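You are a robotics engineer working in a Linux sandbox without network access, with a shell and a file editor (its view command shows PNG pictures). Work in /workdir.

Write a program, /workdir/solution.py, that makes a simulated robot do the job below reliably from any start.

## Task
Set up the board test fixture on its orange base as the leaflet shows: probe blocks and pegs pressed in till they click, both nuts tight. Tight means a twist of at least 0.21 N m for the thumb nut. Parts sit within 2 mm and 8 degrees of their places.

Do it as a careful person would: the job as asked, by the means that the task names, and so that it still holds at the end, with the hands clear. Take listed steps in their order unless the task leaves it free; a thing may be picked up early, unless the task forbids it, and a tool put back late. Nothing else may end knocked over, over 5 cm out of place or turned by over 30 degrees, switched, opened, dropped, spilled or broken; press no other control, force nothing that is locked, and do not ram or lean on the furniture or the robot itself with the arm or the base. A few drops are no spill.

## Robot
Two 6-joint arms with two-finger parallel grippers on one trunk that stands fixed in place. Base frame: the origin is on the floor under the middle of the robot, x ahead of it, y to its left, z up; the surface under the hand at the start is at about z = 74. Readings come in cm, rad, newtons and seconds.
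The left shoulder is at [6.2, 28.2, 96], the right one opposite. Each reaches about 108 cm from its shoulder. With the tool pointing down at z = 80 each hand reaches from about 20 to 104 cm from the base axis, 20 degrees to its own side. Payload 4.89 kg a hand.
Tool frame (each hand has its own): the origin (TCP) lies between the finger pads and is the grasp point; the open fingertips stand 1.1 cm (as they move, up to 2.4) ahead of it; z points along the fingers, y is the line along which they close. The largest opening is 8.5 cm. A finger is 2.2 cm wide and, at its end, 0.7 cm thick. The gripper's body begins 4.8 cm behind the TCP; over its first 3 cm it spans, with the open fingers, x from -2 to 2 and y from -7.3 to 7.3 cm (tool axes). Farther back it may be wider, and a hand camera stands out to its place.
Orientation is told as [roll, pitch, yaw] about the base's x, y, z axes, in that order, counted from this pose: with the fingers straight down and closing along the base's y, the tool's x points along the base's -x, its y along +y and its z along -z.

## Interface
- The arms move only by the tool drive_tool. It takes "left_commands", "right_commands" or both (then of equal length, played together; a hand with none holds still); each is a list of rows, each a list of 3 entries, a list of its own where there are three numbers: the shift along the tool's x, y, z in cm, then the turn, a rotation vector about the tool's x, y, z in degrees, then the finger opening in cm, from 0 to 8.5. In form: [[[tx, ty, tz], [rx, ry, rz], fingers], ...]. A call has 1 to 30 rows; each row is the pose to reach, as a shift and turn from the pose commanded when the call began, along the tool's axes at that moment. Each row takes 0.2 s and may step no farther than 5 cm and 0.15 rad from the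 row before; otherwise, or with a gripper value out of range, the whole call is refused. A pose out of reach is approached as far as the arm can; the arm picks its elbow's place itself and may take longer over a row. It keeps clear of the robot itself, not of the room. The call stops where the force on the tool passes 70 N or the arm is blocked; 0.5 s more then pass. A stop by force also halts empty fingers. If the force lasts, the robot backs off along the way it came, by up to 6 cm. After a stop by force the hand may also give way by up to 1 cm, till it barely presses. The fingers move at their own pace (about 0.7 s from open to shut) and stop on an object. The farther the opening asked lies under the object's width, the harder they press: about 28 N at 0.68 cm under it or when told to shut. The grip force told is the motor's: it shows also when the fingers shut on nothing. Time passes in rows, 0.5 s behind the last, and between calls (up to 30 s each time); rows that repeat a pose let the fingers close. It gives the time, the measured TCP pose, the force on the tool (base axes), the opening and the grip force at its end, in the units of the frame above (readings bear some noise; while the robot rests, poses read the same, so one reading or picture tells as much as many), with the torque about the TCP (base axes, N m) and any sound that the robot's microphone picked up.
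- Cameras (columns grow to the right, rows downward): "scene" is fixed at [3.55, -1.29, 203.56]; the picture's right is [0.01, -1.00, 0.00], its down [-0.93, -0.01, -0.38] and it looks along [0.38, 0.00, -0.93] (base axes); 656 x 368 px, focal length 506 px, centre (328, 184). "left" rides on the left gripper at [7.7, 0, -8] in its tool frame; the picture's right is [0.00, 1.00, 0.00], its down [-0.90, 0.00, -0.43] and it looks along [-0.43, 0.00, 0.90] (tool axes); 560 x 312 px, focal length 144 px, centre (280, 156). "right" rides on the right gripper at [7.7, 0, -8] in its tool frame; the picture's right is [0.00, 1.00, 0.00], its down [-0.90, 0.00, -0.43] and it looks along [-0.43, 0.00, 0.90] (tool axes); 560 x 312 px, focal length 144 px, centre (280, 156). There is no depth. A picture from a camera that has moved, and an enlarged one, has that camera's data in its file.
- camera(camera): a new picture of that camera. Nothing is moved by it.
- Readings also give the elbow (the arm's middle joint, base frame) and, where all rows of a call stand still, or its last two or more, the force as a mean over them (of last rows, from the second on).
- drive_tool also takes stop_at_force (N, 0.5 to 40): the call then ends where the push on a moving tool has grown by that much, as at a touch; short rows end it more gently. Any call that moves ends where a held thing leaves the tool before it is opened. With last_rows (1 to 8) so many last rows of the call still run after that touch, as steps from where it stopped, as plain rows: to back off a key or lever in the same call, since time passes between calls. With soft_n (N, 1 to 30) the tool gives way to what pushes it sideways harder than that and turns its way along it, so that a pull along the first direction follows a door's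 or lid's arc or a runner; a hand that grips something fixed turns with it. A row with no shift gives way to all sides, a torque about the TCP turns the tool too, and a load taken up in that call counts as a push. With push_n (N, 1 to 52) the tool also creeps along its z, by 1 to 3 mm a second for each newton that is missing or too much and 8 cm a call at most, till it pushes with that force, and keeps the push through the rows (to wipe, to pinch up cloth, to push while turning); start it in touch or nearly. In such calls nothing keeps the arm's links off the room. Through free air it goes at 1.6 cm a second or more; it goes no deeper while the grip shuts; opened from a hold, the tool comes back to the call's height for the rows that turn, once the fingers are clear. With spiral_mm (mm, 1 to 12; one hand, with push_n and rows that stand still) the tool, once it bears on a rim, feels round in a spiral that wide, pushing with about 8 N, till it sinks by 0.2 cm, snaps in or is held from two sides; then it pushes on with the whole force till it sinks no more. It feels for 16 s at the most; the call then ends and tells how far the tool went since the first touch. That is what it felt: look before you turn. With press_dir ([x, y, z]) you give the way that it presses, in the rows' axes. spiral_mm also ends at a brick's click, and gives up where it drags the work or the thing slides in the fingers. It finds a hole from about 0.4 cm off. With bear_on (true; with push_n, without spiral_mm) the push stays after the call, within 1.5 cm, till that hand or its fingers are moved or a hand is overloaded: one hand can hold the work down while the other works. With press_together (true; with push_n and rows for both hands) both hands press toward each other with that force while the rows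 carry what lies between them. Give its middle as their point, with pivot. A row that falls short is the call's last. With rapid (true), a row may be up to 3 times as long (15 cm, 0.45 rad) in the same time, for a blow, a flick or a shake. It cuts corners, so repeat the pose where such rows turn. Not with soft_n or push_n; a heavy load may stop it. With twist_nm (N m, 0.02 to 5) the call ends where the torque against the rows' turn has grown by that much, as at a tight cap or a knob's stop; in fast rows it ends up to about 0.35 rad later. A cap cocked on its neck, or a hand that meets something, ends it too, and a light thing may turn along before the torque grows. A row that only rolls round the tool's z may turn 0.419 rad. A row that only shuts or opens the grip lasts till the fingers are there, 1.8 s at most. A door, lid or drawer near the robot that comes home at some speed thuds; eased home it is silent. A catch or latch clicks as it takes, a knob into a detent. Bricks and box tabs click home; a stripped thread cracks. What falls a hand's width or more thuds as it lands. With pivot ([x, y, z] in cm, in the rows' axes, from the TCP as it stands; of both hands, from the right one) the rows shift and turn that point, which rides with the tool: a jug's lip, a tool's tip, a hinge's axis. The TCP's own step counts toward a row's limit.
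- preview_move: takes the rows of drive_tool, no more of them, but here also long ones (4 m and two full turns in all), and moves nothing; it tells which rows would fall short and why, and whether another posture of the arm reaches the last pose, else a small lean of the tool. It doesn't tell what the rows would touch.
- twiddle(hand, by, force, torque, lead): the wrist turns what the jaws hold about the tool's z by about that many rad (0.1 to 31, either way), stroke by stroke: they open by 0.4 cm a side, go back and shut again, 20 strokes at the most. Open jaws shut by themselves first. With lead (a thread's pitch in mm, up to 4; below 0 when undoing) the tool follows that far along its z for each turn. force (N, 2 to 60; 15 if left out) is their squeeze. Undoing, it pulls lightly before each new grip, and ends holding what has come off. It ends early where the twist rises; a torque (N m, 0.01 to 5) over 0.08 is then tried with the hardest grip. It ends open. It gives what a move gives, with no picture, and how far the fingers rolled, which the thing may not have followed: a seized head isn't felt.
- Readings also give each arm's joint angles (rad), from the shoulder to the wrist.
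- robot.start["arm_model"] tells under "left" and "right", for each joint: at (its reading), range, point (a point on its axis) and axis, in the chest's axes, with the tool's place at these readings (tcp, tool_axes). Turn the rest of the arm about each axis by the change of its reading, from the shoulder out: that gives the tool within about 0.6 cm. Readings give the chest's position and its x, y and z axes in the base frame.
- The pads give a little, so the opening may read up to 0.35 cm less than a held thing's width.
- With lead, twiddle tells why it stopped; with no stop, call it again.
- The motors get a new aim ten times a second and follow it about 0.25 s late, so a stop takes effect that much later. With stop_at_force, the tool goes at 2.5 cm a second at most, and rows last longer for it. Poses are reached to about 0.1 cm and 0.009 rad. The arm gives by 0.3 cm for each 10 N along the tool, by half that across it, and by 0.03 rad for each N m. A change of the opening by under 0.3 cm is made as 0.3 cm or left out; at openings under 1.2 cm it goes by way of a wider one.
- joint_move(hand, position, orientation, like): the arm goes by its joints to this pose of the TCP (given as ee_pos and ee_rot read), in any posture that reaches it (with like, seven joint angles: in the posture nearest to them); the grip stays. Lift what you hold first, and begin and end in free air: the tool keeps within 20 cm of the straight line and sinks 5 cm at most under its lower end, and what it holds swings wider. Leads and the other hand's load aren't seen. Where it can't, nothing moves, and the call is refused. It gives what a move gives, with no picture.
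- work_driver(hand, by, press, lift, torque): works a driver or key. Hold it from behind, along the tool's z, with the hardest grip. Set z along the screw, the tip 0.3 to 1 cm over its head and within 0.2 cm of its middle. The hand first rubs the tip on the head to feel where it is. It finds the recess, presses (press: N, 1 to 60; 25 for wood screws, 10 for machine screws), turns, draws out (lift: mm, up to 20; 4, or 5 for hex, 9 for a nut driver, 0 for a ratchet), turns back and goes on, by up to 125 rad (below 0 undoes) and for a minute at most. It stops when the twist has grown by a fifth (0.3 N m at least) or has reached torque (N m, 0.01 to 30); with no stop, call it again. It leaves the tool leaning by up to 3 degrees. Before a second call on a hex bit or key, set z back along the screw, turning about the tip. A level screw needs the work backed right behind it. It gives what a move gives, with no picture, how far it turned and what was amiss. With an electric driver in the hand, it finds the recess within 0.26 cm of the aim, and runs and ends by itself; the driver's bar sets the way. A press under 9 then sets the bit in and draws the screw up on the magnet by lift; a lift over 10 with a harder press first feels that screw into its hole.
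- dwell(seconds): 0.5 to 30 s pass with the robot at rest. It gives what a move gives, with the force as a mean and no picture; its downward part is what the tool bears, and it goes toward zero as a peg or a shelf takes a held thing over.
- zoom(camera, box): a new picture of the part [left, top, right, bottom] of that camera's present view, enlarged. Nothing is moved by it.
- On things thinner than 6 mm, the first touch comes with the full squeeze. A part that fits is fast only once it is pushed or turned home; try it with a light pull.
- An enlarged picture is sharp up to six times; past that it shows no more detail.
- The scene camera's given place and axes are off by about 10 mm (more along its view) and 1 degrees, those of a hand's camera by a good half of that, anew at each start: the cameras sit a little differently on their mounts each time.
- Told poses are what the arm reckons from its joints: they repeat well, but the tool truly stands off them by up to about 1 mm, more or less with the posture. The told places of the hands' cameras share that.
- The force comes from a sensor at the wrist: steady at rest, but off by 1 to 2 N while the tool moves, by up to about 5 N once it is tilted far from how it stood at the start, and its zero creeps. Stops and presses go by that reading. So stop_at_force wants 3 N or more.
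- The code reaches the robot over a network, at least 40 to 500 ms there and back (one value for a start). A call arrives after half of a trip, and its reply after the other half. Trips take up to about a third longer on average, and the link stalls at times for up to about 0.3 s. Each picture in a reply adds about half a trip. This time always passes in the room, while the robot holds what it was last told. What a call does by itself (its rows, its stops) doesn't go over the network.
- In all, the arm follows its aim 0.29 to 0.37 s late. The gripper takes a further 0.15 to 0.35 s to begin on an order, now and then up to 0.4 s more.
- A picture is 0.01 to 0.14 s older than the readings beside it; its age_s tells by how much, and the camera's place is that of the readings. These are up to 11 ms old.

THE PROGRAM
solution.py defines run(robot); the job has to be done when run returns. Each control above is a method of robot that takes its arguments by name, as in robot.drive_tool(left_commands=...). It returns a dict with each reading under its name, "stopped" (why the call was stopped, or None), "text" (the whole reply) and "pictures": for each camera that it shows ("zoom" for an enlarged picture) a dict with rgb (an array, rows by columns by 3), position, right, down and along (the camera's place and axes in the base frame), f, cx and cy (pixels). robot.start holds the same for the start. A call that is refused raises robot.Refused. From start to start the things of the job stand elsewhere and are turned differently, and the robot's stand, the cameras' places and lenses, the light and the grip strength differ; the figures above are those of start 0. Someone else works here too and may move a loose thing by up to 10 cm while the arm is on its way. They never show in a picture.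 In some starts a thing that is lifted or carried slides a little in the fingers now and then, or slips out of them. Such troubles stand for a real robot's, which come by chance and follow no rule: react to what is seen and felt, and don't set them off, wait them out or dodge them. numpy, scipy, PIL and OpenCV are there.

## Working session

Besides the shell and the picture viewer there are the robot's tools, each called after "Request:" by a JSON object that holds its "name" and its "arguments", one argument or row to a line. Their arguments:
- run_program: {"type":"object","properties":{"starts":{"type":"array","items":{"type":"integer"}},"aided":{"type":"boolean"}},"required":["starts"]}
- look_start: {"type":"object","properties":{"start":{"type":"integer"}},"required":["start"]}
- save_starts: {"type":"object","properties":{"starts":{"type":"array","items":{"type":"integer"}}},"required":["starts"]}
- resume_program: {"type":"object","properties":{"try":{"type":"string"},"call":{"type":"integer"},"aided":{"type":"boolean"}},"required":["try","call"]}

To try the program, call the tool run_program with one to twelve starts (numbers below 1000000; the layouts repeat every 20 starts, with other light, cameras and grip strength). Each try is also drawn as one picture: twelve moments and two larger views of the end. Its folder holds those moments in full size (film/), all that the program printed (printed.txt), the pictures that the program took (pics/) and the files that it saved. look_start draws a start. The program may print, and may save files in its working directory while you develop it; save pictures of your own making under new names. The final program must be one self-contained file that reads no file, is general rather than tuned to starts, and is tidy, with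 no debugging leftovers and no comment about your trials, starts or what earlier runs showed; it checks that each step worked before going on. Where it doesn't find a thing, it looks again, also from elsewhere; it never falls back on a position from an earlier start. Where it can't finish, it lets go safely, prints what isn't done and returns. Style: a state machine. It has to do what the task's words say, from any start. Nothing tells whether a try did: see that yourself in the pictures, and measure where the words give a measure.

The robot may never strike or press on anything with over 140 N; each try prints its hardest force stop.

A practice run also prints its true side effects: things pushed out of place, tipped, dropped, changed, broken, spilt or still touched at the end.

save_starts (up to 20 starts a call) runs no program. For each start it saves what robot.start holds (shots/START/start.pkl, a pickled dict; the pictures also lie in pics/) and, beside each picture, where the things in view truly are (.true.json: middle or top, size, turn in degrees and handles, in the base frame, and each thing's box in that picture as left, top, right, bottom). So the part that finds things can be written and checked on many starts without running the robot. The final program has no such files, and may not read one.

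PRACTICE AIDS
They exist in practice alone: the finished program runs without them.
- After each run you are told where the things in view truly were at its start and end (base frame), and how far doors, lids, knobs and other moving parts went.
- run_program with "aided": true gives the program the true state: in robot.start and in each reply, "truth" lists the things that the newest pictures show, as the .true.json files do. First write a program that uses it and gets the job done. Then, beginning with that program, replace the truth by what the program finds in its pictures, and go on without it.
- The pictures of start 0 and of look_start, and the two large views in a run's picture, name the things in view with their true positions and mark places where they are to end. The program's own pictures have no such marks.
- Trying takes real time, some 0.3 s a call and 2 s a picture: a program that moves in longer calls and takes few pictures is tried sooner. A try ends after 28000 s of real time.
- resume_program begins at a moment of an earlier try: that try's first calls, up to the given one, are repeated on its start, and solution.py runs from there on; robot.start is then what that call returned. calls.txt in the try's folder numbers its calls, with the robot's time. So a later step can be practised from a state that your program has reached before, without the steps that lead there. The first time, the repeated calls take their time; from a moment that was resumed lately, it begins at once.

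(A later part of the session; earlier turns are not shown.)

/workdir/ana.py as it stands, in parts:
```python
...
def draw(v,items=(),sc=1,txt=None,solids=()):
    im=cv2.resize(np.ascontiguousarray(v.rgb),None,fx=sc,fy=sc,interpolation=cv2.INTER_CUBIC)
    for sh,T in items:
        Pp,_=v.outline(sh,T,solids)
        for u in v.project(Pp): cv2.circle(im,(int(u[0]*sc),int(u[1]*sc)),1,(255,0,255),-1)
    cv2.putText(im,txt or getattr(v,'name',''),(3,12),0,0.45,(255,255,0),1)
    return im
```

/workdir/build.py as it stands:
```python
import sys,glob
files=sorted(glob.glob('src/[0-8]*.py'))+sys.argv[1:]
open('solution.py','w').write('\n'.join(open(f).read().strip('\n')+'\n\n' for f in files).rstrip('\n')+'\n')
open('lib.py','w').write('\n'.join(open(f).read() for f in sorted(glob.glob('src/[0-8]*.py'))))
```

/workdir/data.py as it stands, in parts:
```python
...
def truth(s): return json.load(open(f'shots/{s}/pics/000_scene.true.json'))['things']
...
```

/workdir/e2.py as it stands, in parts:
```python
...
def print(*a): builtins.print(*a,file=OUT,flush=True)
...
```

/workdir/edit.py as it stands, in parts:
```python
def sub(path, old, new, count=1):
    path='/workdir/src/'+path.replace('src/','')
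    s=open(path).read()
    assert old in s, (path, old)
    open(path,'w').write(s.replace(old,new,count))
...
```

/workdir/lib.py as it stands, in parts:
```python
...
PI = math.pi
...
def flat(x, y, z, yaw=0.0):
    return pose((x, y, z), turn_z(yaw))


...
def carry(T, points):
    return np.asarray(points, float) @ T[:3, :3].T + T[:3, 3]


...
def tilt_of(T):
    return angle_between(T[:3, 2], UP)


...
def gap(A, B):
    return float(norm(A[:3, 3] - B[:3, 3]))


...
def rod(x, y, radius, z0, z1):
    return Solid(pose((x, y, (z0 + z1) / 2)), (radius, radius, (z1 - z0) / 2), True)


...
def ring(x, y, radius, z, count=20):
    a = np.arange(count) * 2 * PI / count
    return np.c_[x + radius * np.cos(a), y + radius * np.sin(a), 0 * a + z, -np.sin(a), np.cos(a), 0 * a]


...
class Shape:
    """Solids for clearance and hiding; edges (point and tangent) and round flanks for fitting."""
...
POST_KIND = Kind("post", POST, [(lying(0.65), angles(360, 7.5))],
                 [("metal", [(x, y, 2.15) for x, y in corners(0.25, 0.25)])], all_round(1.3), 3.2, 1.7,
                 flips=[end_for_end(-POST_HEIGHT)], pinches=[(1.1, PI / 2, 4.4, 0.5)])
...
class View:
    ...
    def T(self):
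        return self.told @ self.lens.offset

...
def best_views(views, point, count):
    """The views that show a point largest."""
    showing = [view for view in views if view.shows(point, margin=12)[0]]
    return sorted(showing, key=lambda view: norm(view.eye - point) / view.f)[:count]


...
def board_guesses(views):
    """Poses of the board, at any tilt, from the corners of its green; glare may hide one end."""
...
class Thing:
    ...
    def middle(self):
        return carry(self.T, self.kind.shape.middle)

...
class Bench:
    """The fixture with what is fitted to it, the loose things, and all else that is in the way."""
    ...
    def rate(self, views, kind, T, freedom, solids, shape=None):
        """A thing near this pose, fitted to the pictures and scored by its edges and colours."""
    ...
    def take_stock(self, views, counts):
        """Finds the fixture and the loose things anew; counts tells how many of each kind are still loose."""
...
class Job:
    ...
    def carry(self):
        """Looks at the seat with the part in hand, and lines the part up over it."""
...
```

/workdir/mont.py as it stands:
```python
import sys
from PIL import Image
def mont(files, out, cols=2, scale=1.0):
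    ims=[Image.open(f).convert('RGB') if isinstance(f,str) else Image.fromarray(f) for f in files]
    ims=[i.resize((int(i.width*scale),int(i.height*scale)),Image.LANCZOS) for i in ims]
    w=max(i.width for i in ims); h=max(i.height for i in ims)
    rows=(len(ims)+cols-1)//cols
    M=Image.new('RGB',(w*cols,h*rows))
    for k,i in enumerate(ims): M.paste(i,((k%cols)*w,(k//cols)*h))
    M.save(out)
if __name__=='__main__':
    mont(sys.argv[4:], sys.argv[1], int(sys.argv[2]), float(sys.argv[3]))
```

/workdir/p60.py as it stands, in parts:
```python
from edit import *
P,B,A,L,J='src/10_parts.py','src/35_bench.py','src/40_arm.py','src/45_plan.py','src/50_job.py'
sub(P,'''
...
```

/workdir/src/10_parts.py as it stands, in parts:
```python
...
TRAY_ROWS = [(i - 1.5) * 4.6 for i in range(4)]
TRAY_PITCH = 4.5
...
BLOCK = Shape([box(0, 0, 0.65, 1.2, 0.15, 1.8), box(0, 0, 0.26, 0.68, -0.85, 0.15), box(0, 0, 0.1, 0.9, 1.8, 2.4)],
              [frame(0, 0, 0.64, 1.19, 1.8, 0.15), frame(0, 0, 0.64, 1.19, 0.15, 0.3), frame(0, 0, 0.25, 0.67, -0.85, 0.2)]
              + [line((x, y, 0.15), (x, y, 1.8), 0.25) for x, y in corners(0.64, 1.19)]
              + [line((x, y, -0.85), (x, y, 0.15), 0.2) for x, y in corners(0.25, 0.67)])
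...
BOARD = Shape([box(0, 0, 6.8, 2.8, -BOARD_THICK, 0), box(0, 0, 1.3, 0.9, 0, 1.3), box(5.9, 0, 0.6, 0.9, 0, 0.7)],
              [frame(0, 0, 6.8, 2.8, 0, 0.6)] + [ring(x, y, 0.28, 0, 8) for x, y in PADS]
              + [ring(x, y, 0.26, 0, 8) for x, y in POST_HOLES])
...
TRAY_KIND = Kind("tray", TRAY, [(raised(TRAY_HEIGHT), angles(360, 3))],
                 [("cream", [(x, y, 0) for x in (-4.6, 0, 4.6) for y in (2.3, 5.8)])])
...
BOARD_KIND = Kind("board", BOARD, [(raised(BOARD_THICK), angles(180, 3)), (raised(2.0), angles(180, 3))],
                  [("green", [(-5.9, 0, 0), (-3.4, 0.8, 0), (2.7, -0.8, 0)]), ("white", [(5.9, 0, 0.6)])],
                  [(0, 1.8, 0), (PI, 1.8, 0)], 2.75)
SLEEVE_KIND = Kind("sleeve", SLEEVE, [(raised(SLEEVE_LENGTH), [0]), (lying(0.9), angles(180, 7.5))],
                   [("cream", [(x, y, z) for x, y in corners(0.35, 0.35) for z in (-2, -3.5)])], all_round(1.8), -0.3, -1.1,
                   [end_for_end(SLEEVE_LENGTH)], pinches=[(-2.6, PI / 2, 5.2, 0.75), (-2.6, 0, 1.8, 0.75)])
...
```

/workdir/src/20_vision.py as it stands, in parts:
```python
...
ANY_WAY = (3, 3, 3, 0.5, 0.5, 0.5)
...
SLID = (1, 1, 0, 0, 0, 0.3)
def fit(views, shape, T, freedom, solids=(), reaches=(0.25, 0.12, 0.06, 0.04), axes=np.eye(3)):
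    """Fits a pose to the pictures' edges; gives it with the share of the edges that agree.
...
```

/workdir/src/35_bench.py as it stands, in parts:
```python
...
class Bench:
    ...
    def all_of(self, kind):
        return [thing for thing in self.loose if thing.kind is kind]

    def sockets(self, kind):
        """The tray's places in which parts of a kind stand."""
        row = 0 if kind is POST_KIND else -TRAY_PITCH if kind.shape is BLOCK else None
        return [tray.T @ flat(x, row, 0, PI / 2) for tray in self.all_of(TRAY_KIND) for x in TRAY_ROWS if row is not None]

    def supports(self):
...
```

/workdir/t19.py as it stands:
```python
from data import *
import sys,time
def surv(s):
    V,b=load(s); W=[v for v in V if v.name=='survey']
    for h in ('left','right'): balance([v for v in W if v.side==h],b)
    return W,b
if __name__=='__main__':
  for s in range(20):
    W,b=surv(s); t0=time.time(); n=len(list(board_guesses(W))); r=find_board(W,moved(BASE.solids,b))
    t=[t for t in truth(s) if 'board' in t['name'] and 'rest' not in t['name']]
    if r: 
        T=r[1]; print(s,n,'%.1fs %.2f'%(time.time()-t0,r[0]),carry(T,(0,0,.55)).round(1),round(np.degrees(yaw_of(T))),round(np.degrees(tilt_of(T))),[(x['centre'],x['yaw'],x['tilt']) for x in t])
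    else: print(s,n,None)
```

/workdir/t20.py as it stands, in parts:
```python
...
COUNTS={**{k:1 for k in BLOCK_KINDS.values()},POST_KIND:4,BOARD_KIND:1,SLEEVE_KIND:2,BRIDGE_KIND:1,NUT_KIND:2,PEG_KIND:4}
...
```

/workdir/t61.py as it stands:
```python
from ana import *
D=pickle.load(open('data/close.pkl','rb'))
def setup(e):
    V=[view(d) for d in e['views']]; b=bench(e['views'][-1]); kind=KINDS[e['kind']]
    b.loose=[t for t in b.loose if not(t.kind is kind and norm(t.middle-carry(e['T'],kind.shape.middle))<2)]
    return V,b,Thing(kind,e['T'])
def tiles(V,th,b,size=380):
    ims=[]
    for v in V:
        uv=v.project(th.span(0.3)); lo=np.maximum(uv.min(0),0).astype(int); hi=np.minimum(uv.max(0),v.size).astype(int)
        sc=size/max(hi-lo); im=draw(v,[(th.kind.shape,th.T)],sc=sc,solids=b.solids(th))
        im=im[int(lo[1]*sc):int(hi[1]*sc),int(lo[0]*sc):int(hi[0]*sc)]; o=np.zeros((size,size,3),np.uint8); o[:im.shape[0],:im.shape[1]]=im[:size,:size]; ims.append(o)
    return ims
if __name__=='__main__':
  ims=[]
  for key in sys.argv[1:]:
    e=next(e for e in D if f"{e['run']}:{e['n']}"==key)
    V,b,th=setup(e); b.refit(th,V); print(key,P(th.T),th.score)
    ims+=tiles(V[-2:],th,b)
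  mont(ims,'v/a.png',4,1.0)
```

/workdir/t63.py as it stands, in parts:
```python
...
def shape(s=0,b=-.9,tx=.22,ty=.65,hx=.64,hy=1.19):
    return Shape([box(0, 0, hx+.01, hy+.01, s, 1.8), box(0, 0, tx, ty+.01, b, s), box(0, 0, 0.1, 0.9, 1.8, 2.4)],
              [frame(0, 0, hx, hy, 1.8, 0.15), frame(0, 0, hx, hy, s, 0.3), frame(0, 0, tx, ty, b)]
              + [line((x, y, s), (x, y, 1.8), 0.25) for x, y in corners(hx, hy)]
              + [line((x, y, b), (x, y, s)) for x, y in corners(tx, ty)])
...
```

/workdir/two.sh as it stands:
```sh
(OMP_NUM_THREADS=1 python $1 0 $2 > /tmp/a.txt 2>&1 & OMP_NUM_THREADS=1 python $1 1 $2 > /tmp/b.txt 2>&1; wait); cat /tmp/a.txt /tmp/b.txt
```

View /workdir/v/a.png

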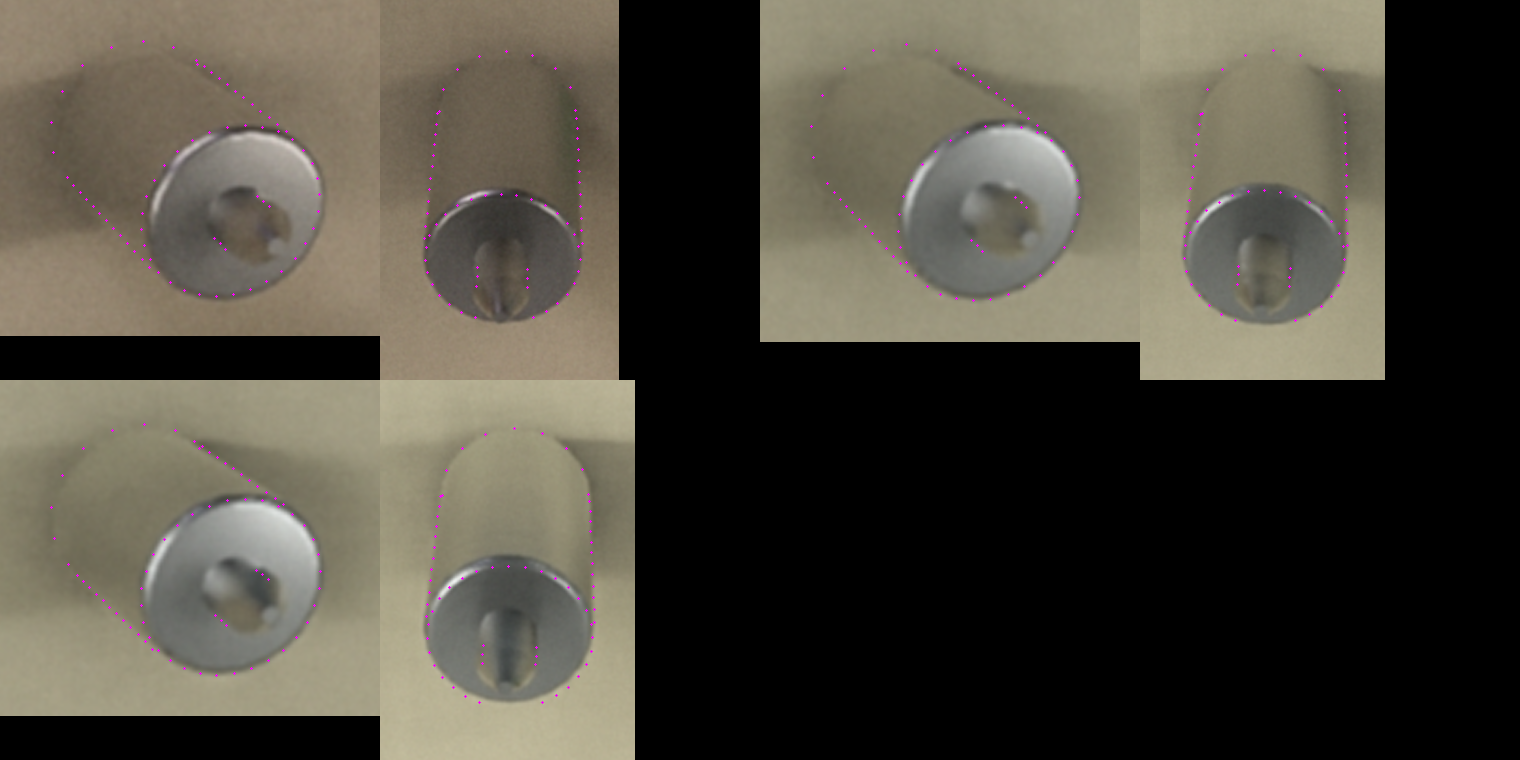

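```bash
cd /workdir; cat > t74.py <<'E'
from t61 import *
R=collections.defaultdict(list)
for e in D:
    if not e['truth'] or tilt_of(e['T'])>.1 or e['kind'] in('board','bridge'): continue
    V,b,th=setup(e)
    th.T=T0=next((T for n,T in e['views'][-1]['loose'] if n==e['kind'] and gap(T,e['T'])<2.9),th.T)
    solids=b.solids(th); kind=th.kind
    for name,fr in (('slid',SLID),('zfree',(1,1,.3,0,0,.3)),('any',ANY_WAY)):
        t=b.rate(V,kind,T0,fr,solids); T=fit(V,kind.shape,t.T,fr,solids,reaches=(.08,.05))[0]
        R[kind.name.split()[-1],name].append(np.r_[carry(T,kind.shape.middle)-e['truth']['centre'],t.score])
for k,v in R.items():
    v=np.array(v); print(k,len(v),'mean',v.mean(0).round(3),'sd',v.std(0).round(3),'min',v[:,3].min().round(2))
E
OMP_NUM_THREADS=1 python t74.py
```

```text
('block', 'slid') 104 mean [-0.   -0.01 -0.03  0.72] sd [0.06 0.06 0.   0.06] min 0.55
('block', 'zfree') 104 mean [-0.   -0.01  0.01  0.77] sd [0.06 0.06 0.05 0.04] min 0.64
('block', 'any') 104 mean [0.   0.   0.02 0.78] sd [0.06 0.06 0.05 0.04] min 0.69
('post', 'slid') 86 mean [ 0.03 -0.03  0.    0.47] sd [0.08 0.06 0.03 0.07] min 0.3
('post', 'zfree') 86 mean [ 0.   -0.01  0.15  0.59] sd [0.07 0.05 0.07 0.04] min 0.49
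('post', 'any') 86 mean [-0.01 -0.01  0.15  0.57] sd [0.07 0.05 0.06 0.06] min 0.42
('sleeve', 'slid') 26 mean [0.01 0.01 0.   0.72] sd [0.06 0.07 0.   0.07] min 0.55
('sleeve', 'zfree') 26 mean [0.01 0.01 0.04 0.75] sd [0.07 0.07 0.06 0.05] min 0.63
('sleeve', 'any') 26 mean [0.01 0.01 0.04 0.73] sd [0.07 0.07 0.06 0.12] min 0.2
```

```bash
cd /workdir; cat > t75.py <<'E'
from t61 import *
import lib
E=[]
for e in D:
    if e['kind']!='post' or not e['truth']: continue
    V,b,th=setup(e)
    T0=next((T for n,T in e['views'][-1]['loose'] if n==e['kind'] and gap(T,e['T'])<2.9),th.T)
    if tilt_of(T0)<.1: E.append((V,b,T0,e))
E=E[::2]
for z,r in list(itertools.product((2.4,2.45,2.5,2.55),(.61,.63,.65)))[int(sys.argv[1])::2]:
    POST_KIND.shape=Shape([rod(0, 0, 0.65, 0, z), rod(0, 0, 0.3, -1.1, 0), rod(0, 0, 0.2, z, 3.3)],
             [ring(0, 0, r, z, 32), ring(0, 0, 0.64, 0, 16)],
             [(0.65, 0, z), (0.3, -0.9, 0), (0.2, z, 2.9)])
    s=[];dz=[];err=[]
    for V,b,T0,e in E:
        solids=b.solids(); t=b.rate(V,POST_KIND,T0,SLID,solids); s.append(t.score); err.append((t.middle-e['truth']['centre'])[:2])
        dz.append(b.rate(V,POST_KIND,T0,(1,1,.3,0,0,.3),solids).T[2,3]-T0[2,3])
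    print(z,r,np.mean(s).round(3),np.min(s).round(3),'dz',np.mean(dz).round(3),'err',np.mean(err,0).round(3),np.std(err,0).round(3))
E
bash two.sh t75.py | sort
```

```text
2.4 0.61 0.452 0.315 dz 0.174 err [ 0.03 -0.03] [0.08 0.06]
2.4 0.63 0.462 0.304 dz 0.165 err [ 0.04 -0.03] [0.08 0.06]
2.4 0.65 0.462 0.303 dz 0.152 err [ 0.04 -0.03] [0.08 0.05]
2.45 0.61 0.492 0.367 dz 0.133 err [ 0.03 -0.03] [0.07 0.05]
2.45 0.63 0.508 0.37 dz 0.121 err [ 0.03 -0.02] [0.07 0.05]
2.45 0.65 0.499 0.345 dz 0.11 err [ 0.03 -0.02] [0.07 0.05]
2.5 0.61 0.532 0.417 dz 0.088 err [ 0.02 -0.02] [0.07 0.05]
2.5 0.63 0.548 0.402 dz 0.072 err [ 0.02 -0.02] [0.07 0.05]
2.5 0.65 0.529 0.433 dz 0.063 err [ 0.02 -0.01] [0.07 0.05]
2.55 0.61 0.559 0.443 dz 0.037 err [ 0.01 -0.01] [0.07 0.05]
2.55 0.63 0.561 0.414 dz 0.022 err [ 0.01 -0.01] [0.07 0.06]
2.55 0.65 0.54 0.407 dz 0.011 err [ 0.01 -0.01] [0.06 0.05]
```

```bash
cd /workdir; cat t56.py; for k in post "red block" "blue block" board sleeve bridge nut peg; do grep -h "misfit: 0.* $k " runs/022_*/log.txt runs/023_*/log.txt | sed 's/.*\[\(.*\)\].*score/\1/' | awk -v k="$k" '{s+=$3; q+=$3*$3; n++; sc+=$4} END {printf "%s n=%d z=%.3f sd=%.3f score=%.2f\n", k, n, s/n, sqrt(q/n-(s/n)^2), sc/n}'; done
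```

```text
from ana import *
D=pickle.load(open('data/checks.pkl','rb')); R=collections.defaultdict(list)
for s,d,name,T,lab in D:
    b=bench(d); th=Thing(KINDS[name],T); v=view(d)
    if not v.shows(th.middle)[0] and lab<1: continue
    off=b.misfit(th,[v]); R[name.split()[-1],lab].append((round(th.score,2),off and round(off,2)))
for k in sorted(R):
    sc=sorted(x[0] for x in R[k]); offs=sorted(x[1] for x in R[k] if x[1] is not None)
    print(k,len(sc),'scores',sc[:6] if k[1]==1 else sc[-6:],'med',np.median(sc),'offs',offs[-6:] if k[1]==1 else offs[:4])
post n=74 z=77.168 sd=0.078 score=0.76
red block n=21 z=77.138 sd=0.054 score=0.69
blue block n=18 z=77.165 sd=0.045 score=0.72
board n=26 z=80.042 sd=0.213 score=0.68
sleeve n=29 z=82.470 sd=0.064 score=0.42
bridge n=13 z=83.425 sd=0.039 score=0.78
nut n=30 z=84.968 sd=0.281 score=0.70
peg n=59 z=84.791 sd=0.246 score=0.47
```

```bash
cd /workdir; for k in board nut peg; do grep -H "misfit: .* $k " runs/022_*/log.txt runs/023_*/log.txt | sed 's/runs.//; s/.log.txt://; s/misfit: \(....\)[0-9]*/\1/' | head -34; done
```

```text
022_start21    0.06 board [68.85  2.92 79.85] yaw -90.1 tilt 0.0 score 0.55
022_start22    0.21 board [60.5  -3.94 80.01] yaw 174.4 tilt 0.0 score 0.84
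022_start22    0.14 board [60.54 -3.97 79.94] yaw 174.5 tilt 0.0 score 0.81
022_start25    0.08 board [65.34  5.06 79.81] yaw 92.4 tilt 0.0 score 0.55
022_start27    0.05 board [53.56  2.96 79.85] yaw -90.0 tilt 0.0 score 0.69
022_start28    0.11 board [71.28  2.76 79.89] yaw -179.8 tilt 0.0 score 0.85
022_start29    0.10 board [53.66  3.12 79.87] yaw -90.1 tilt 0.0 score 0.70
022_start30    0.05 board [54.47  5.11 79.83] yaw 81.3 tilt 0.0 score 0.85
022_start32    0.06 board [50.7   2.61 79.83] yaw -87.5 tilt 0.0 score 0.57
022_start33    0.07 board [71.52  2.95 79.86] yaw 10.7 tilt 0.0 score 0.88
022_start36    0.08 board [ 58.64 -11.83  79.86] yaw -90.1 tilt 0.0 score 0.71
022_start38    0.08 board [68.57 -1.99 79.88] yaw -90.0 tilt 0.0 score 0.69
023_start40    None board [63.8  -1.94 79.8 ] yaw -89.9 tilt 0.0 score 0.39
023_start40    0.76 board [63.71 -1.93 80.56] yaw -89.9 tilt 0.0 score 0.48
023_start40    None board [63.78 -1.95 79.8 ] yaw -90.0 tilt 0.0 score 0.38
023_start40    None board [63.78 -1.95 79.8 ] yaw -90.0 tilt 0.0 score 0.38
023_start40    0.48 board [63.72 -1.93 80.28] yaw -90.4 tilt 0.0 score 0.52
023_start40    0.38 board [63.73 -1.96 80.18] yaw -90.7 tilt 0.0 score 0.67
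023_start40    0.51 board [63.71 -1.91 80.31] yaw -90.4 tilt 0.0 score 0.54
023_start40    0.38 board [63.72 -1.96 80.18] yaw -89.9 tilt 0.0 score 0.69
023_start40    0.42 board [63.73 -1.91 80.23] yaw -90.5 tilt 0.0 score 0.50
023_start40    0.37 board [63.74 -1.94 80.17] yaw -90.8 tilt 0.0 score 0.65
023_start40    0.44 board [63.74 -1.88 80.24] yaw -90.3 tilt 0.0 score 0.52
023_start40    0.47 board [63.75 -1.89 80.28] yaw -90.5 tilt 0.0 score 0.68
023_start40    0.55 board [63.75 -1.95 80.35] yaw -90.2 tilt 0.0 score 0.54
023_start40    0.42 board [63.76 -1.99 80.23] yaw -90.4 tilt 0.0 score 0.68
023_start43    0.04 board [62.09 -6.18 79.84] yaw 178.2 tilt 0.0 score 0.85
023_start55    0.10 board [66.13  1.52 79.89] yaw -147.2 tilt 0.0 score 0.88
023_start59    0.07 board [66.   -5.75 79.87] yaw 0.2 tilt 0.0 score 0.88
022_start21    0.06 nut [68.8  12.25 84.83] yaw -90.1 tilt 0.0 score 0.74
022_start21    0.06 nut [68.82 -6.17 84.86] yaw -90.0 tilt 0.0 score 0.69
022_start22    0.15 nut [69.7  -4.89 84.78] yaw 174.6 tilt 0.0 score 0.66
022_start22    0.05 nut [51.35 -3.18 84.79] yaw 174.4 tilt 0.0 score 0.72
022_start25    0.03 nut [65.67 -4.23 84.77] yaw 92.3 tilt 0.0 score 0.71
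022_start25    0.12 nut [64.89 14.25 84.84] yaw 92.3 tilt 0.0 score 0.72
022_start27    0.22 nut [53.42 12.22 84.97] yaw -90.4 tilt 0.0 score 0.73
022_start27    0.08 nut [53.41 12.13 84.84] yaw -90.6 tilt 0.0 score 0.72
022_start27    0.07 nut [53.25 -6.28 84.81] yaw -90.2 tilt 0.0 score 0.69
022_start28    0.05 nut [80.49  2.8  84.81] yaw -179.8 tilt 0.0 score 0.64
022_start28    0.02 nut [62.07  2.69 84.79] yaw -179.7 tilt 0.0 score 0.71
022_start29    0.20 nut [53.64 12.38 84.95] yaw -89.7 tilt 0.0 score 0.72
022_start29    0.07 nut [53.64 12.3  84.84] yaw -91.0 tilt 0.0 score 0.69
022_start29    0.05 nut [53.69 -6.14 84.75] yaw -89.5 tilt 0.0 score 0.71
022_start30    0.15 nut [53.   -4.02 84.95] yaw 81.3 tilt 0.0 score 0.72
022_start30    0.09 nut [55.8  14.27 84.78] yaw 81.1 tilt 0.0 score 0.69
022_start32    0.12 nut [50.35 11.95 84.7 ] yaw -87.6 tilt 0.0 score 0.66
022_start32    0.19 nut [51.1  -6.57 84.93] yaw -87.4 tilt 0.0 score 0.73
022_start33    0.10 nut [62.41  1.21 84.82] yaw 10.9 tilt 0.0 score 0.68
022_start33    0.08 nut [80.51  4.67 84.83] yaw 11.0 tilt 0.0 score 0.68
022_start36    0.14 nut [58.6  -2.63 84.92] yaw -90.0 tilt 0.0 score 0.72
022_start36    0.10 nut [ 58.59 -21.07  84.9 ] yaw -89.9 tilt 0.0 score 0.71
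022_start38    0.24 nut [68.5   7.34 84.96] yaw -89.8 tilt 0.0 score 0.76
022_start38    0.14 nut [68.49  7.26 84.85] yaw -90.3 tilt 0.0 score 0.72
022_start38    0.12 nut [ 68.47 -11.15  84.86] yaw -89.9 tilt 0.0 score 0.67
023_start43    None nut [71.25 -6.44 85.4 ] yaw 177.9 tilt 0.0 score 0.00
023_start43    None nut [71.25 -6.44 85.4 ] yaw 177.9 tilt 0.0 score 0.00
023_start43    0.17 nut [71.23 -6.47 85.57] yaw 178.0 tilt 0.0 score 0.72
023_start43    0.22 nut [52.81 -5.85 85.62] yaw 177.9 tilt 0.0 score 0.73
023_start43    0.21 nut [52.81 -5.85 85.61] yaw 177.9 tilt 0.0 score 0.77
023_start55    0.15 nut [73.91  6.5  85.54] yaw -147.2 tilt 0.0 score 0.73
023_start55    0.16 nut [58.42 -3.47 85.56] yaw -147.1 tilt 0.0 score 0.52
022_start21    0.11 peg [67.24  7.1  84.69] yaw -89.7 tilt 0.0 score 0.40
022_start21    0.97 peg [70.34  7.16 85.77] yaw -89.8 tilt 0.0 score 0.36
022_start21    0.93 peg [70.35  7.17 85.73] yaw -89.8 tilt 0.0 score 0.33
022_start21    None peg [70.37  7.09 84.8 ] yaw -89.8 tilt 0.0 score 0.22
022_start21    None peg [70.37  7.09 84.8 ] yaw -89.8 tilt 0.0 score 0.22
022_start21    0.91 peg [70.34  7.14 85.71] yaw -89.8 tilt 0.0 score 0.31
022_start21    None peg [70.37  7.09 84.8 ] yaw -89.8 tilt 0.0 score 0.26
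022_start21    None peg [70.37  7.09 84.8 ] yaw -89.8 tilt 0.0 score 0.27
022_start22    0.08 peg [64.56 -2.92 84.72] yaw 174.8 tilt 0.0 score 0.35
022_start22    0.17 peg [64.29 -6.02 84.68] yaw 174.7 tilt 0.0 score 0.39
022_start22    0.08 peg [56.63 -2.07 84.75] yaw 174.4 tilt 0.0 score 0.39
022_start22    0.19 peg [56.37 -5.25 84.65] yaw 174.6 tilt 0.0 score 0.36
022_start25    0.23 peg [67.1   0.96 84.58] yaw 92.4 tilt 0.0 score 0.38
022_start25    0.07 peg [67.04  1.06 84.84] yaw 89.1 tilt 0.0 score 0.53
022_start25    0.24 peg [63.73  0.8  84.55] yaw 92.2 tilt 0.0 score 0.37
022_start25    0.28 peg [63.76  0.8  84.52] yaw 92.2 tilt 0.0 score 0.37
022_start25    0.08 peg [63.74  0.8  84.73] yaw 92.3 tilt 0.0 score 0.73
022_start27    0.09 peg [51.82  6.9  84.71] yaw -90.1 tilt 0.0 score 0.36
022_start27    0.10 peg [54.92  6.83 84.71] yaw -90.1 tilt 0.0 score 0.38
022_start27    0.09 peg [51.81 -1.21 84.89] yaw -90.2 tilt 0.0 score 0.51
022_start27    0.09 peg [55.02 -1.14 84.73] yaw -90.2 tilt 0.0 score 0.39
022_start28    0.07 peg [75.25  4.31 84.84] yaw 179.9 tilt 0.0 score 0.45
022_start28    0.10 peg [75.29  0.97 84.7 ] yaw 180.0 tilt 0.0 score 0.39
022_start28    0.20 peg [67.31  4.3  84.64] yaw -180.0 tilt 0.0 score 0.40
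022_start28    0.08 peg [67.3   4.18 84.86] yaw -177.8 tilt 0.0 score 0.52
022_start28    0.18 peg [67.27  1.16 84.66] yaw -179.9 tilt 0.0 score 0.31
022_start29    0.08 peg [52.05  7.03 84.71] yaw -89.6 tilt 0.0 score 0.40
022_start29    0.15 peg [55.2   6.92 84.66] yaw -89.8 tilt 0.0 score 0.37
022_start29    0.12 peg [52.04 -1.05 84.7 ] yaw -90.0 tilt 0.0 score 0.39
022_start29    0.16 peg [55.2  -1.11 84.66] yaw -90.0 tilt 0.0 score 0.40
022_start30    0.09 peg [55.4   0.99 84.73] yaw 81.2 tilt 0.0 score 0.38
022_start30    0.10 peg [52.18  1.47 84.7 ] yaw 81.1 tilt 0.0 score 0.38
022_start30    0.16 peg [56.69  8.96 84.64] yaw 81.2 tilt 0.0 score 0.40
022_start30    0.08 peg [53.47  9.41 84.87] yaw 81.1 tilt 0.0 score 0.52
```

```bash
cd /workdir; cat edit.py; cat > e80.py <<'E'
from edit import *
sub('src/35_bench.py','''        """The tray's places in which parts of a kind stand."""
        row = 0 if kind is POST_KIND else -TRAY_PITCH if kind.shape is BLOCK else None
        return [tray.T @ flat(x, row, 0, PI / 2) for tray in self.all_of(TRAY_KIND) for x in TRAY_ROWS if row is not None]
''','''        """The tray's places in which parts of a kind stand."""
        rows = [(0, 0.12)] if kind is POST_KIND else [(-TRAY_PITCH, 0.03)] if kind.shape is BLOCK else []
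        return [tray.T @ flat(x, y, z, PI / 2) for tray in self.all_of(TRAY_KIND) for x in TRAY_ROWS for y, z in rows]
''')
E
python e80.py; python build.py; cat t20.py; cat p41.sh; cat t41.py
```

```text
def sub(path, old, new, count=1):
    path='/workdir/src/'+path.replace('src/','')
    s=open(path).read()
    assert old in s, (path, old)
    open(path,'w').write(s.replace(old,new,count))
def method(path, name, new):
    """replace a method (4-space indented def) or function by new text"""
    import re
    path='/workdir/src/'+path.replace('src/','')
    s=open(path).read()
    m=re.search(r'^( *)def '+name+r'\(', s, re.M); assert m, name
    ind=m.group(1); start=m.start()
    e=re.compile(r'\n(?=\n*(?: {0,%d}[^\s]))'%len(ind)).search(s, m.end())
    end=e.start() if e else len(s)
    while True:
        rest=s[end:].lstrip('\n')
        if s[end:end+2]=='\n\n' or not rest: break
        e=re.compile(r'\n(?=\n*(?: {0,%d}[^\s]))'%len(ind)).search(s, end+1); end=e.start() if e else len(s)
    new=new.strip('\n')
    open(path,'w').write(s[:start]+new+s[end:] if new else s[:start].rstrip('\n')+s[end:])
from t19 import *
import lib
COUNTS={**{k:1 for k in BLOCK_KINDS.values()},POST_KIND:4,BOARD_KIND:1,SLEEVE_KIND:2,BRIDGE_KIND:1,NUT_KIND:2,PEG_KIND:4}
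def plan_image(B,W,txt=''):
    ch=B.chart; col,_=ch.mosaic(W,74.0,[]); im=np.clip(col*120,0,255).astype(np.uint8).copy()
    def poly(s,c): 
        P=s.corners(); cv2.polylines(im,[cv2.convexHull(ch.cells(P)[:,::-1].astype(np.int32))],True,c,1)
    for s in B.solids(): poly(s,(255,0,255))
    for s in B.tall+B.low: poly(s,(255,255,0))
    for p in B.free_spots: cv2.circle(im,tuple(int(x) for x in ch.cells(p)[::-1]),1,(0,255,0),-1)
    im=im[::-1,::-1].copy(); cv2.putText(im,txt,(3,22),0,0.8,(255,255,0),2); return im
if __name__=='__main__':
  ims=[]
  for s in map(int,sys.argv[1:]):
    W,b=surv(s); B=Bench(b); t0=time.time()
    rej={}
    acc=B.accept
    def accept(c,counts):
        acc(c,counts)
        for t in c:
            if not any(o.kind is t.kind and norm(o.middle-t.middle)<1.5 for o in B.loose): rej[t.kind.name]=max(rej.get(t.kind.name,0),t.score)
    B.accept=accept
    B.take_stock(W,COUNTS); dt=time.time()-t0
    tr=truth(s)
    out=[]
    for k in [TRAY_KIND,PLATE_KIND]+list(COUNTS):
        T=B.all_of(k); C=[np.array(t['centre']) for t in tr if k.name.split()[-1] in t['name'] and k.name.split()[0] in t['name']]
        miss=sum(not any(norm((t.middle-c)[:2])<0.5 for t in T) for c in C)
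        out.append(k.name[:3]+' '+','.join('%02d'%(100*t.score) for t in T)+'/%02d'%(100*rej.get(k.name,0))+('!MISS' if miss or len(T)<COUNTS.get(k,1) else ''))
    print(s,'%.0fs'%dt,' '.join(out),flush=True)
    ims.append(plan_image(B,W,str(s))); pickle.dump(dict(base=B.base,loose=[(t.kind.name,t.T,t.score) for t in B.loose],clutter=[(c.T,c.half) for c in B.tall+B.low],free=B.free_spots),open(f'data/b{s}.pkl','wb'))
  mont(ims,'v/a.png' if int(sys.argv[1])>=10 else 'v/b.png',5,0.46)
(OMP_NUM_THREADS=1 python t41.py 0 1 2 3 4 5 6 7 8 9 > /tmp/a.txt 2>&1 & OMP_NUM_THREADS=1 python t41.py 10 11 12 13 14 15 16 17 18 19 > /tmp/b.txt 2>&1; wait); cat /tmp/a.txt /tmp/b.txt
from t25 import *
def job_for(s):
    class F: start=pickle.load(open(f'shots/{s}/start.pkl','rb'))
    j=Job(F); j.bench=bench(s); j.tell=lambda t:None; return j
def simulate(j,out,upto=0):
    B=j.bench
    while len(j.steps)>upto:
        st=j.step; k=st.kind
        r=j.choose()
        if r is not State.LOCATE:
            if st.failures==1: out.append('(bold)'); continue
            out.append(k.name+':FAIL'); B.loose.remove(B.all_of(k)[0])
        else:
            g=j.grip; kk=g.thing.kind
            if g.tilt or not j.seat_aim.final or g.room<.25: out.append(f"{kk.name[:3]}{g.arm.side[0].upper()}{np.degrees(g.tilt):.0f}{'' if g.tilt<3 else '/%.1f'%g.width}:{g.room:.2f}{'' if j.seat_aim.final else '>relay' if kk is k else '>EARLY'}")
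            B.lift(g.thing); g.arm.T=j.seat_aim.T@g.G
            if not j.seat_aim.final:
                B.loose.append(Thing(kk,j.seat_aim.T)); st.relays+=1
                if st.relays<5: continue
        B.fitted.append(Thing(k,shifted(st.place,-THREAD*UP*(k is NUT_KIND)))); j.steps.pop(0)
if __name__=='__main__':
  for s in map(int,sys.argv[1:]):
    j=job_for(s); out=[]; t0=time.time(); simulate(j,out)
    print(s,'%.0fs'%(time.time()-t0),' '.join(out).replace(':0.60',''),flush=True)
```

```bash
cd /workdir; (OMP_NUM_THREADS=1 python t20.py 0 1 2 3 4 5 6 7 8 9 > /tmp/a.txt 2>&1 & OMP_NUM_THREADS=1 python t20.py 10 11 12 13 14 15 16 17 18 19 > /tmp/b.txt 2>&1; wait); cat /tmp/a.txt /tmp/b.txt
```

```text
0 20s tra 87/55 pla 57/29 red 76/00 yel 77/00 blu 80/00 gre 74/00 pos 69,69,67,65/00 boa 84/29 sle 81,80/44 bri 92/41 nut 86,84/47 peg 73,72,72,71/28
1 21s tra 82/52 pla 62/40 red 74/00 yel 75/00 blu 77/00 gre 73/00 pos 67,67,67,65/00 boa 82/40 sle 77,72/49 bri 86/41 nut 82,74/43 peg 74,70,62,59/30
2 23s tra 81/54 pla 63/38 red 75/00 yel 79/00 blu 79/00 gre 79/00 pos 62,60,60,60/00 boa 83/35 sle 83,77/48 bri 88/44 nut 82,82/45 peg 75,72,70,69/31
3 21s tra 84/51 pla 59/34 red 75/00 yel 75/00 blu 79/00 gre 76/00 pos 64,63,63,58/00 boa 85/38 sle 85,83/38 bri 93/49 nut 85,85/42 peg 71,69,67,67/31
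4 21s tra 80/49 pla 60/34 red 70/00 yel 71/00 blu 73/00 gre 73/00 pos 66,66,60,60/00 boa 83/42 sle 85,80/56 bri 91/42 nut 86,82/42 peg 70,70,69,68/27
5 21s tra 87/57 pla 64/48 red 80/00 yel 74/00 blu 76/00 gre 74/00 pos 69,68,65,64/00 boa 84/37 sle 77,74/47 bri 90/45 nut 83,77/50 peg 73,72,71,61/37
6 21s tra 89/56 pla 60/33 red 76/00 yel 77/00 blu 79/00 gre 76/00 pos 68,67,67,66/00 boa 84/34 sle 81,76/36 bri 78/38 nut 83,61/46 peg 76,70,64,62/32
7 34s tra 83/52 pla 61/43 red 74/00 yel 77/00 blu 78/00 gre 73/00 pos 67,65,64,64/00 boa 85/29 sle 81,67/49 bri 78/46 nut 81,78/46 peg 74,73,70,48/28
8 19s tra 89/49 pla 62/30 red 74/00 yel 78/00 blu 80/00 gre 76/00 pos 69,68,67,63/00 boa 82/30 sle 77,75/54 bri 85/42 nut 79,77/47 peg 73,72,66,66/35
9 18s tra 89/57 pla 58/28 red 74/00 yel 71/00 blu 70/00 gre 75/00 pos 65,65,61,58/00 boa 85/35 sle 78,77/39 bri 90/49 nut 84,83/42 peg 69,69,68,67/28
10 21s tra 89/58 pla 48/26 red 78/00 yel 76/00 blu 77/00 gre 79/00 pos 70,68,67,67/00 boa 80/31 sle 77,75/34 bri 91/42 nut 80,80/46 peg 75,74,69,65/27
11 20s tra 86/55 pla 61/28 red 79/00 yel 79/00 blu 81/00 gre 75/00 pos 69,69,69,65/00 boa 81/30 sle 84,77/44 bri 94/52 nut 87,84/46 peg 75,74,72,70/29
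12 23s tra 85/50 pla 53/29 red 74/00 yel 77/00 blu 77/00 gre 76/00 pos 71,70,66,64/00 boa 85/34 sle 81,79/41 bri 90/43 nut 83,83/46 peg 71,70,70,68/31
13 20s tra 88/59 pla 63/22 red 76/00 yel 77/00 blu 79/00 gre 74/00 pos 64,64,63,62/00 boa 76/28 sle 83,82/39 bri 92/43 nut 87,85/43 peg 73,72,71,70/27
14 22s tra 84/54 pla 64/23 red 74/00 yel 74/00 blu 72/00 gre 76/00 pos 67,66,65,64/00 boa 85/32 sle 84,79/42 bri 88/47 nut 83,80/47 peg 73,72,72,67/29
15 20s tra 78/50 pla 65/31 red 79/00 yel 75/00 blu 76/00 gre 77/00 pos 69,66,64,63/00 boa 83/27 sle 82,78/44 bri 93/44 nut 83,80/44 peg 72,72,71,68/43
16 20s tra 82/51 pla 47/24 red 78/00 yel 71/00 blu 74/00 gre 77/00 pos 66,65,65,64/00 boa 83/39 sle 77,67/41 bri 90/43 nut 80,80/43 peg 70,69,68,68/28
17 19s tra 86/58 pla 61/34 red 77/00 yel 78/00 blu 76/00 gre 81/00 pos 71,67,67,65/00 boa 78/36 sle 72,70/44 bri 67/45 nut 81,78/45 peg 75,74,73,73/28
18 20s tra 83/54 pla 62/33 red 77/00 yel 76/00 blu 77/00 gre 75/00 pos 69,68,64,63/00 boa 83/41 sle 84,79/38 bri 88/48 nut 85,83/47 peg 75,74,74,72/30
19 19s tra 81/53 pla 55/47 red 80/00 yel 76/00 blu 74/00 gre 77/00 pos 69,66,66,64/00 boa 78/71 sle 76,55/54!MISS bri 89/49 nut 80,77/47 peg 73,72,72,70/28
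```

```bash
cd /workdir; OMP_NUM_THREADS=1 python - <<'E'
import sys; sys.argv=['x']
from t20 import *
np.set_printoptions(precision=2,suppress=True)
W,b=surv(19); B=Bench(b)
acc=B.accept
def accept(c,counts):
    acc(c,counts)
    for t in sorted(c,key=lambda t:-t.score)[:60]:
        if t.kind in (BOARD_KIND,SLEEVE_KIND) and t.score>.45: print(t.kind.name,t.middle,np.degrees(tilt_of(t.T)).round(),round(t.score,2),t in B.loose)
B.accept=accept
B.take_stock(W,COUNTS)
for t in truth(19):
    if t['name'].split()[-1] in('board','sleeve') or 'sleeve' in t['name']: print(t['name'],t['centre'],t.get('tilt'))
E
bash p41.sh
```

```text
board [ 66.35 -27.62  76.58] 0.0 0.78 True
board [ 66.35 -27.62  76.58] 0.0 0.78 False
board [ 66.36 -27.62  76.55] 0.0 0.78 False
board [ 66.35 -27.62  76.58] 0.0 0.78 False
board [58.34 45.03 81.32] 53.0 0.72 False
board [ 66.39 -28.98  76.55] 0.0 0.49 False
sleeve [ 48.08 -16.84  76.6 ] 0.0 0.76 True
sleeve [ 87.7  -25.19  74.9 ] 90.0 0.55 True
sleeve [ 62.15 -31.49  74.9 ] 90.0 0.54 False
sleeve [ 87.69 -24.12  74.9 ] 90.0 0.54 False
sleeve [ 87.7  -19.21  74.9 ] 90.0 0.52 False
sleeve [ 87.69 -22.22  74.9 ] 90.0 0.51 False
sleeve [ 87.69 -20.87  74.9 ] 90.0 0.49 False
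sleeve [ 87.7  -19.76  74.9 ] 90.0 0.47 False
main board [66.3, -27.6, 76.5] 0
spacer sleeve [62.1, -31.7, 76.1] 59
spacer sleeve [48.1, -16.8, 76.6] 0
0 15s pegL45 pegR45 pegL75:0.45>relay pegL45 pegL90>relay pegL45
1 13s pegL180/5.0:0.45>EARLY pegL45 pegL60 pegL60 pegL75:0.45>relay pegL45
2 12s pegL45 pegL45 pegR60 pegL105:0.59>relay pegL45
3 14s pegL45 pegL45 pegR90>relay pegL45 pegL105>relay pegL45
4 13s sleR45 pegL45 pegL45 pegL45 pegL90>relay pegL45
5 12s pegL45 pegL45 pegL60 pegL180/5.0>relay pegR30
6 12s pegL45 pegL45 pegL60 pegL90>relay pegL30
7 17s (bold) pegR223/5.0:0.49>EARLY pegL45 pegL60 pegL105>relay pegL45 pegL203/0.6:0.46>relay pegR45
8 15s pegL45 pegR45 pegR90:0.37>relay pegR45 pegR105:0.38>relay pegR45
9 16s pegL45 pegL60 pegL60>relay pegL45 pegL90>relay pegL45
10 12s pegL45 pegL60 pegL60 pegL203/5.0:0.52>relay pegL45
11 19s pegL45 pegL90>relay pegL45 pegL90>relay pegL30 pegL75:0.40>relay pegL45
12 12s (bold) nutR0:0.24 nutR0:0.24 pegR45 pegL60 pegL60 pegL135:0.57>relay pegL30
13 15s sleR45:0.36 pegL45 pegL45 pegR60>relay pegR45:0.58 pegL75>relay pegR45
14 11s pegL45 pegL45 pegR45 pegL60
15 11s pegR45 pegL45 pegL60 pegL75>relay pegL45
16 14s pegL45 pegR60:0.42 pegR60>relay pegR45 pegL180/0.6>relay pegL45
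17 12s pegL45 pegR30 pegL45 pegL60>relay pegL45
18 19s pegL60:0.40 pegL75>relay pegL45 pegR75>relay pegR45:0.48 pegL105:0.52>relay pegL45
19 12s (bold) sleeve:FAIL pegR45 pegL60 pegR60:0.35 pegL180/5.0>relay pegL30
```

```bash
cd /workdir; cat data.py | head -40; OMP_NUM_THREADS=1 python - <<'E'
import sys; sys.argv=['x']
from t20 import *
import ana
np.set_printoptions(precision=2,suppress=True)
W,b=surv(19); B=Bench(b)
c=[B.rate(W,BOARD_KIND,T,ANY_WAY,[]) for T in board_guesses(W)]
t=max((t for t in c if t.middle[1]>30),key=lambda t:t.score); print(t.middle,t.score)
V=best_views(W,t.middle,4); print(len(V))
mont([ana.draw(v,[(BOARD,t.T)],sc=1.3) for v in V],'v/a.png',2,1.0)
E
```

```text
import pickle,json,numpy as np,cv2
from lib import *
from mont import mont
np.set_printoptions(precision=2,suppress=True,linewidth=170)
def mk(d,lens):
    T=d['told']; v=View(dict(rgb=d['rgb'],position=T[:3,3],right=T[:3,0],down=T[:3,1],along=T[:3,2],f=d['f'],cx=d['centre'][0],cy=d['centre'][1]),lens[d['side']])
    v.tool=d['tool']; v.screens=moved(hand_solids(d['width']),d['tool']); v.name=d['name']; v.side=d['side']; return v
def load(s):
    LOG,off,base=pickle.load(open(f'data/s{s}.pkl','rb'))
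    lens={k:Lens() for k in off}
    for k in off: lens[k].offset=off[k]
    return [mk(d,lens) for d in LOG],base
def truth(s): return json.load(open(f'shots/{s}/pics/000_scene.true.json'))['things']
def draw(v,items=(),sc=1,txt=None):
    im=cv2.resize(np.ascontiguousarray(v.rgb),None,fx=sc,fy=sc,interpolation=cv2.INTER_CUBIC)
    for sh,T in items:
        P,_=v.outline(sh,T)
        for u in v.project(P): cv2.circle(im,(int(u[0]*sc),int(u[1]*sc)),0 if sc<2 else 1,(255,0,255),-1)
    cv2.putText(im,txt or getattr(v,'name',''),(3,12),0,0.45,(255,255,0),1)
    return im
[58.34 45.03 81.32] 0.716640418160771
2
```

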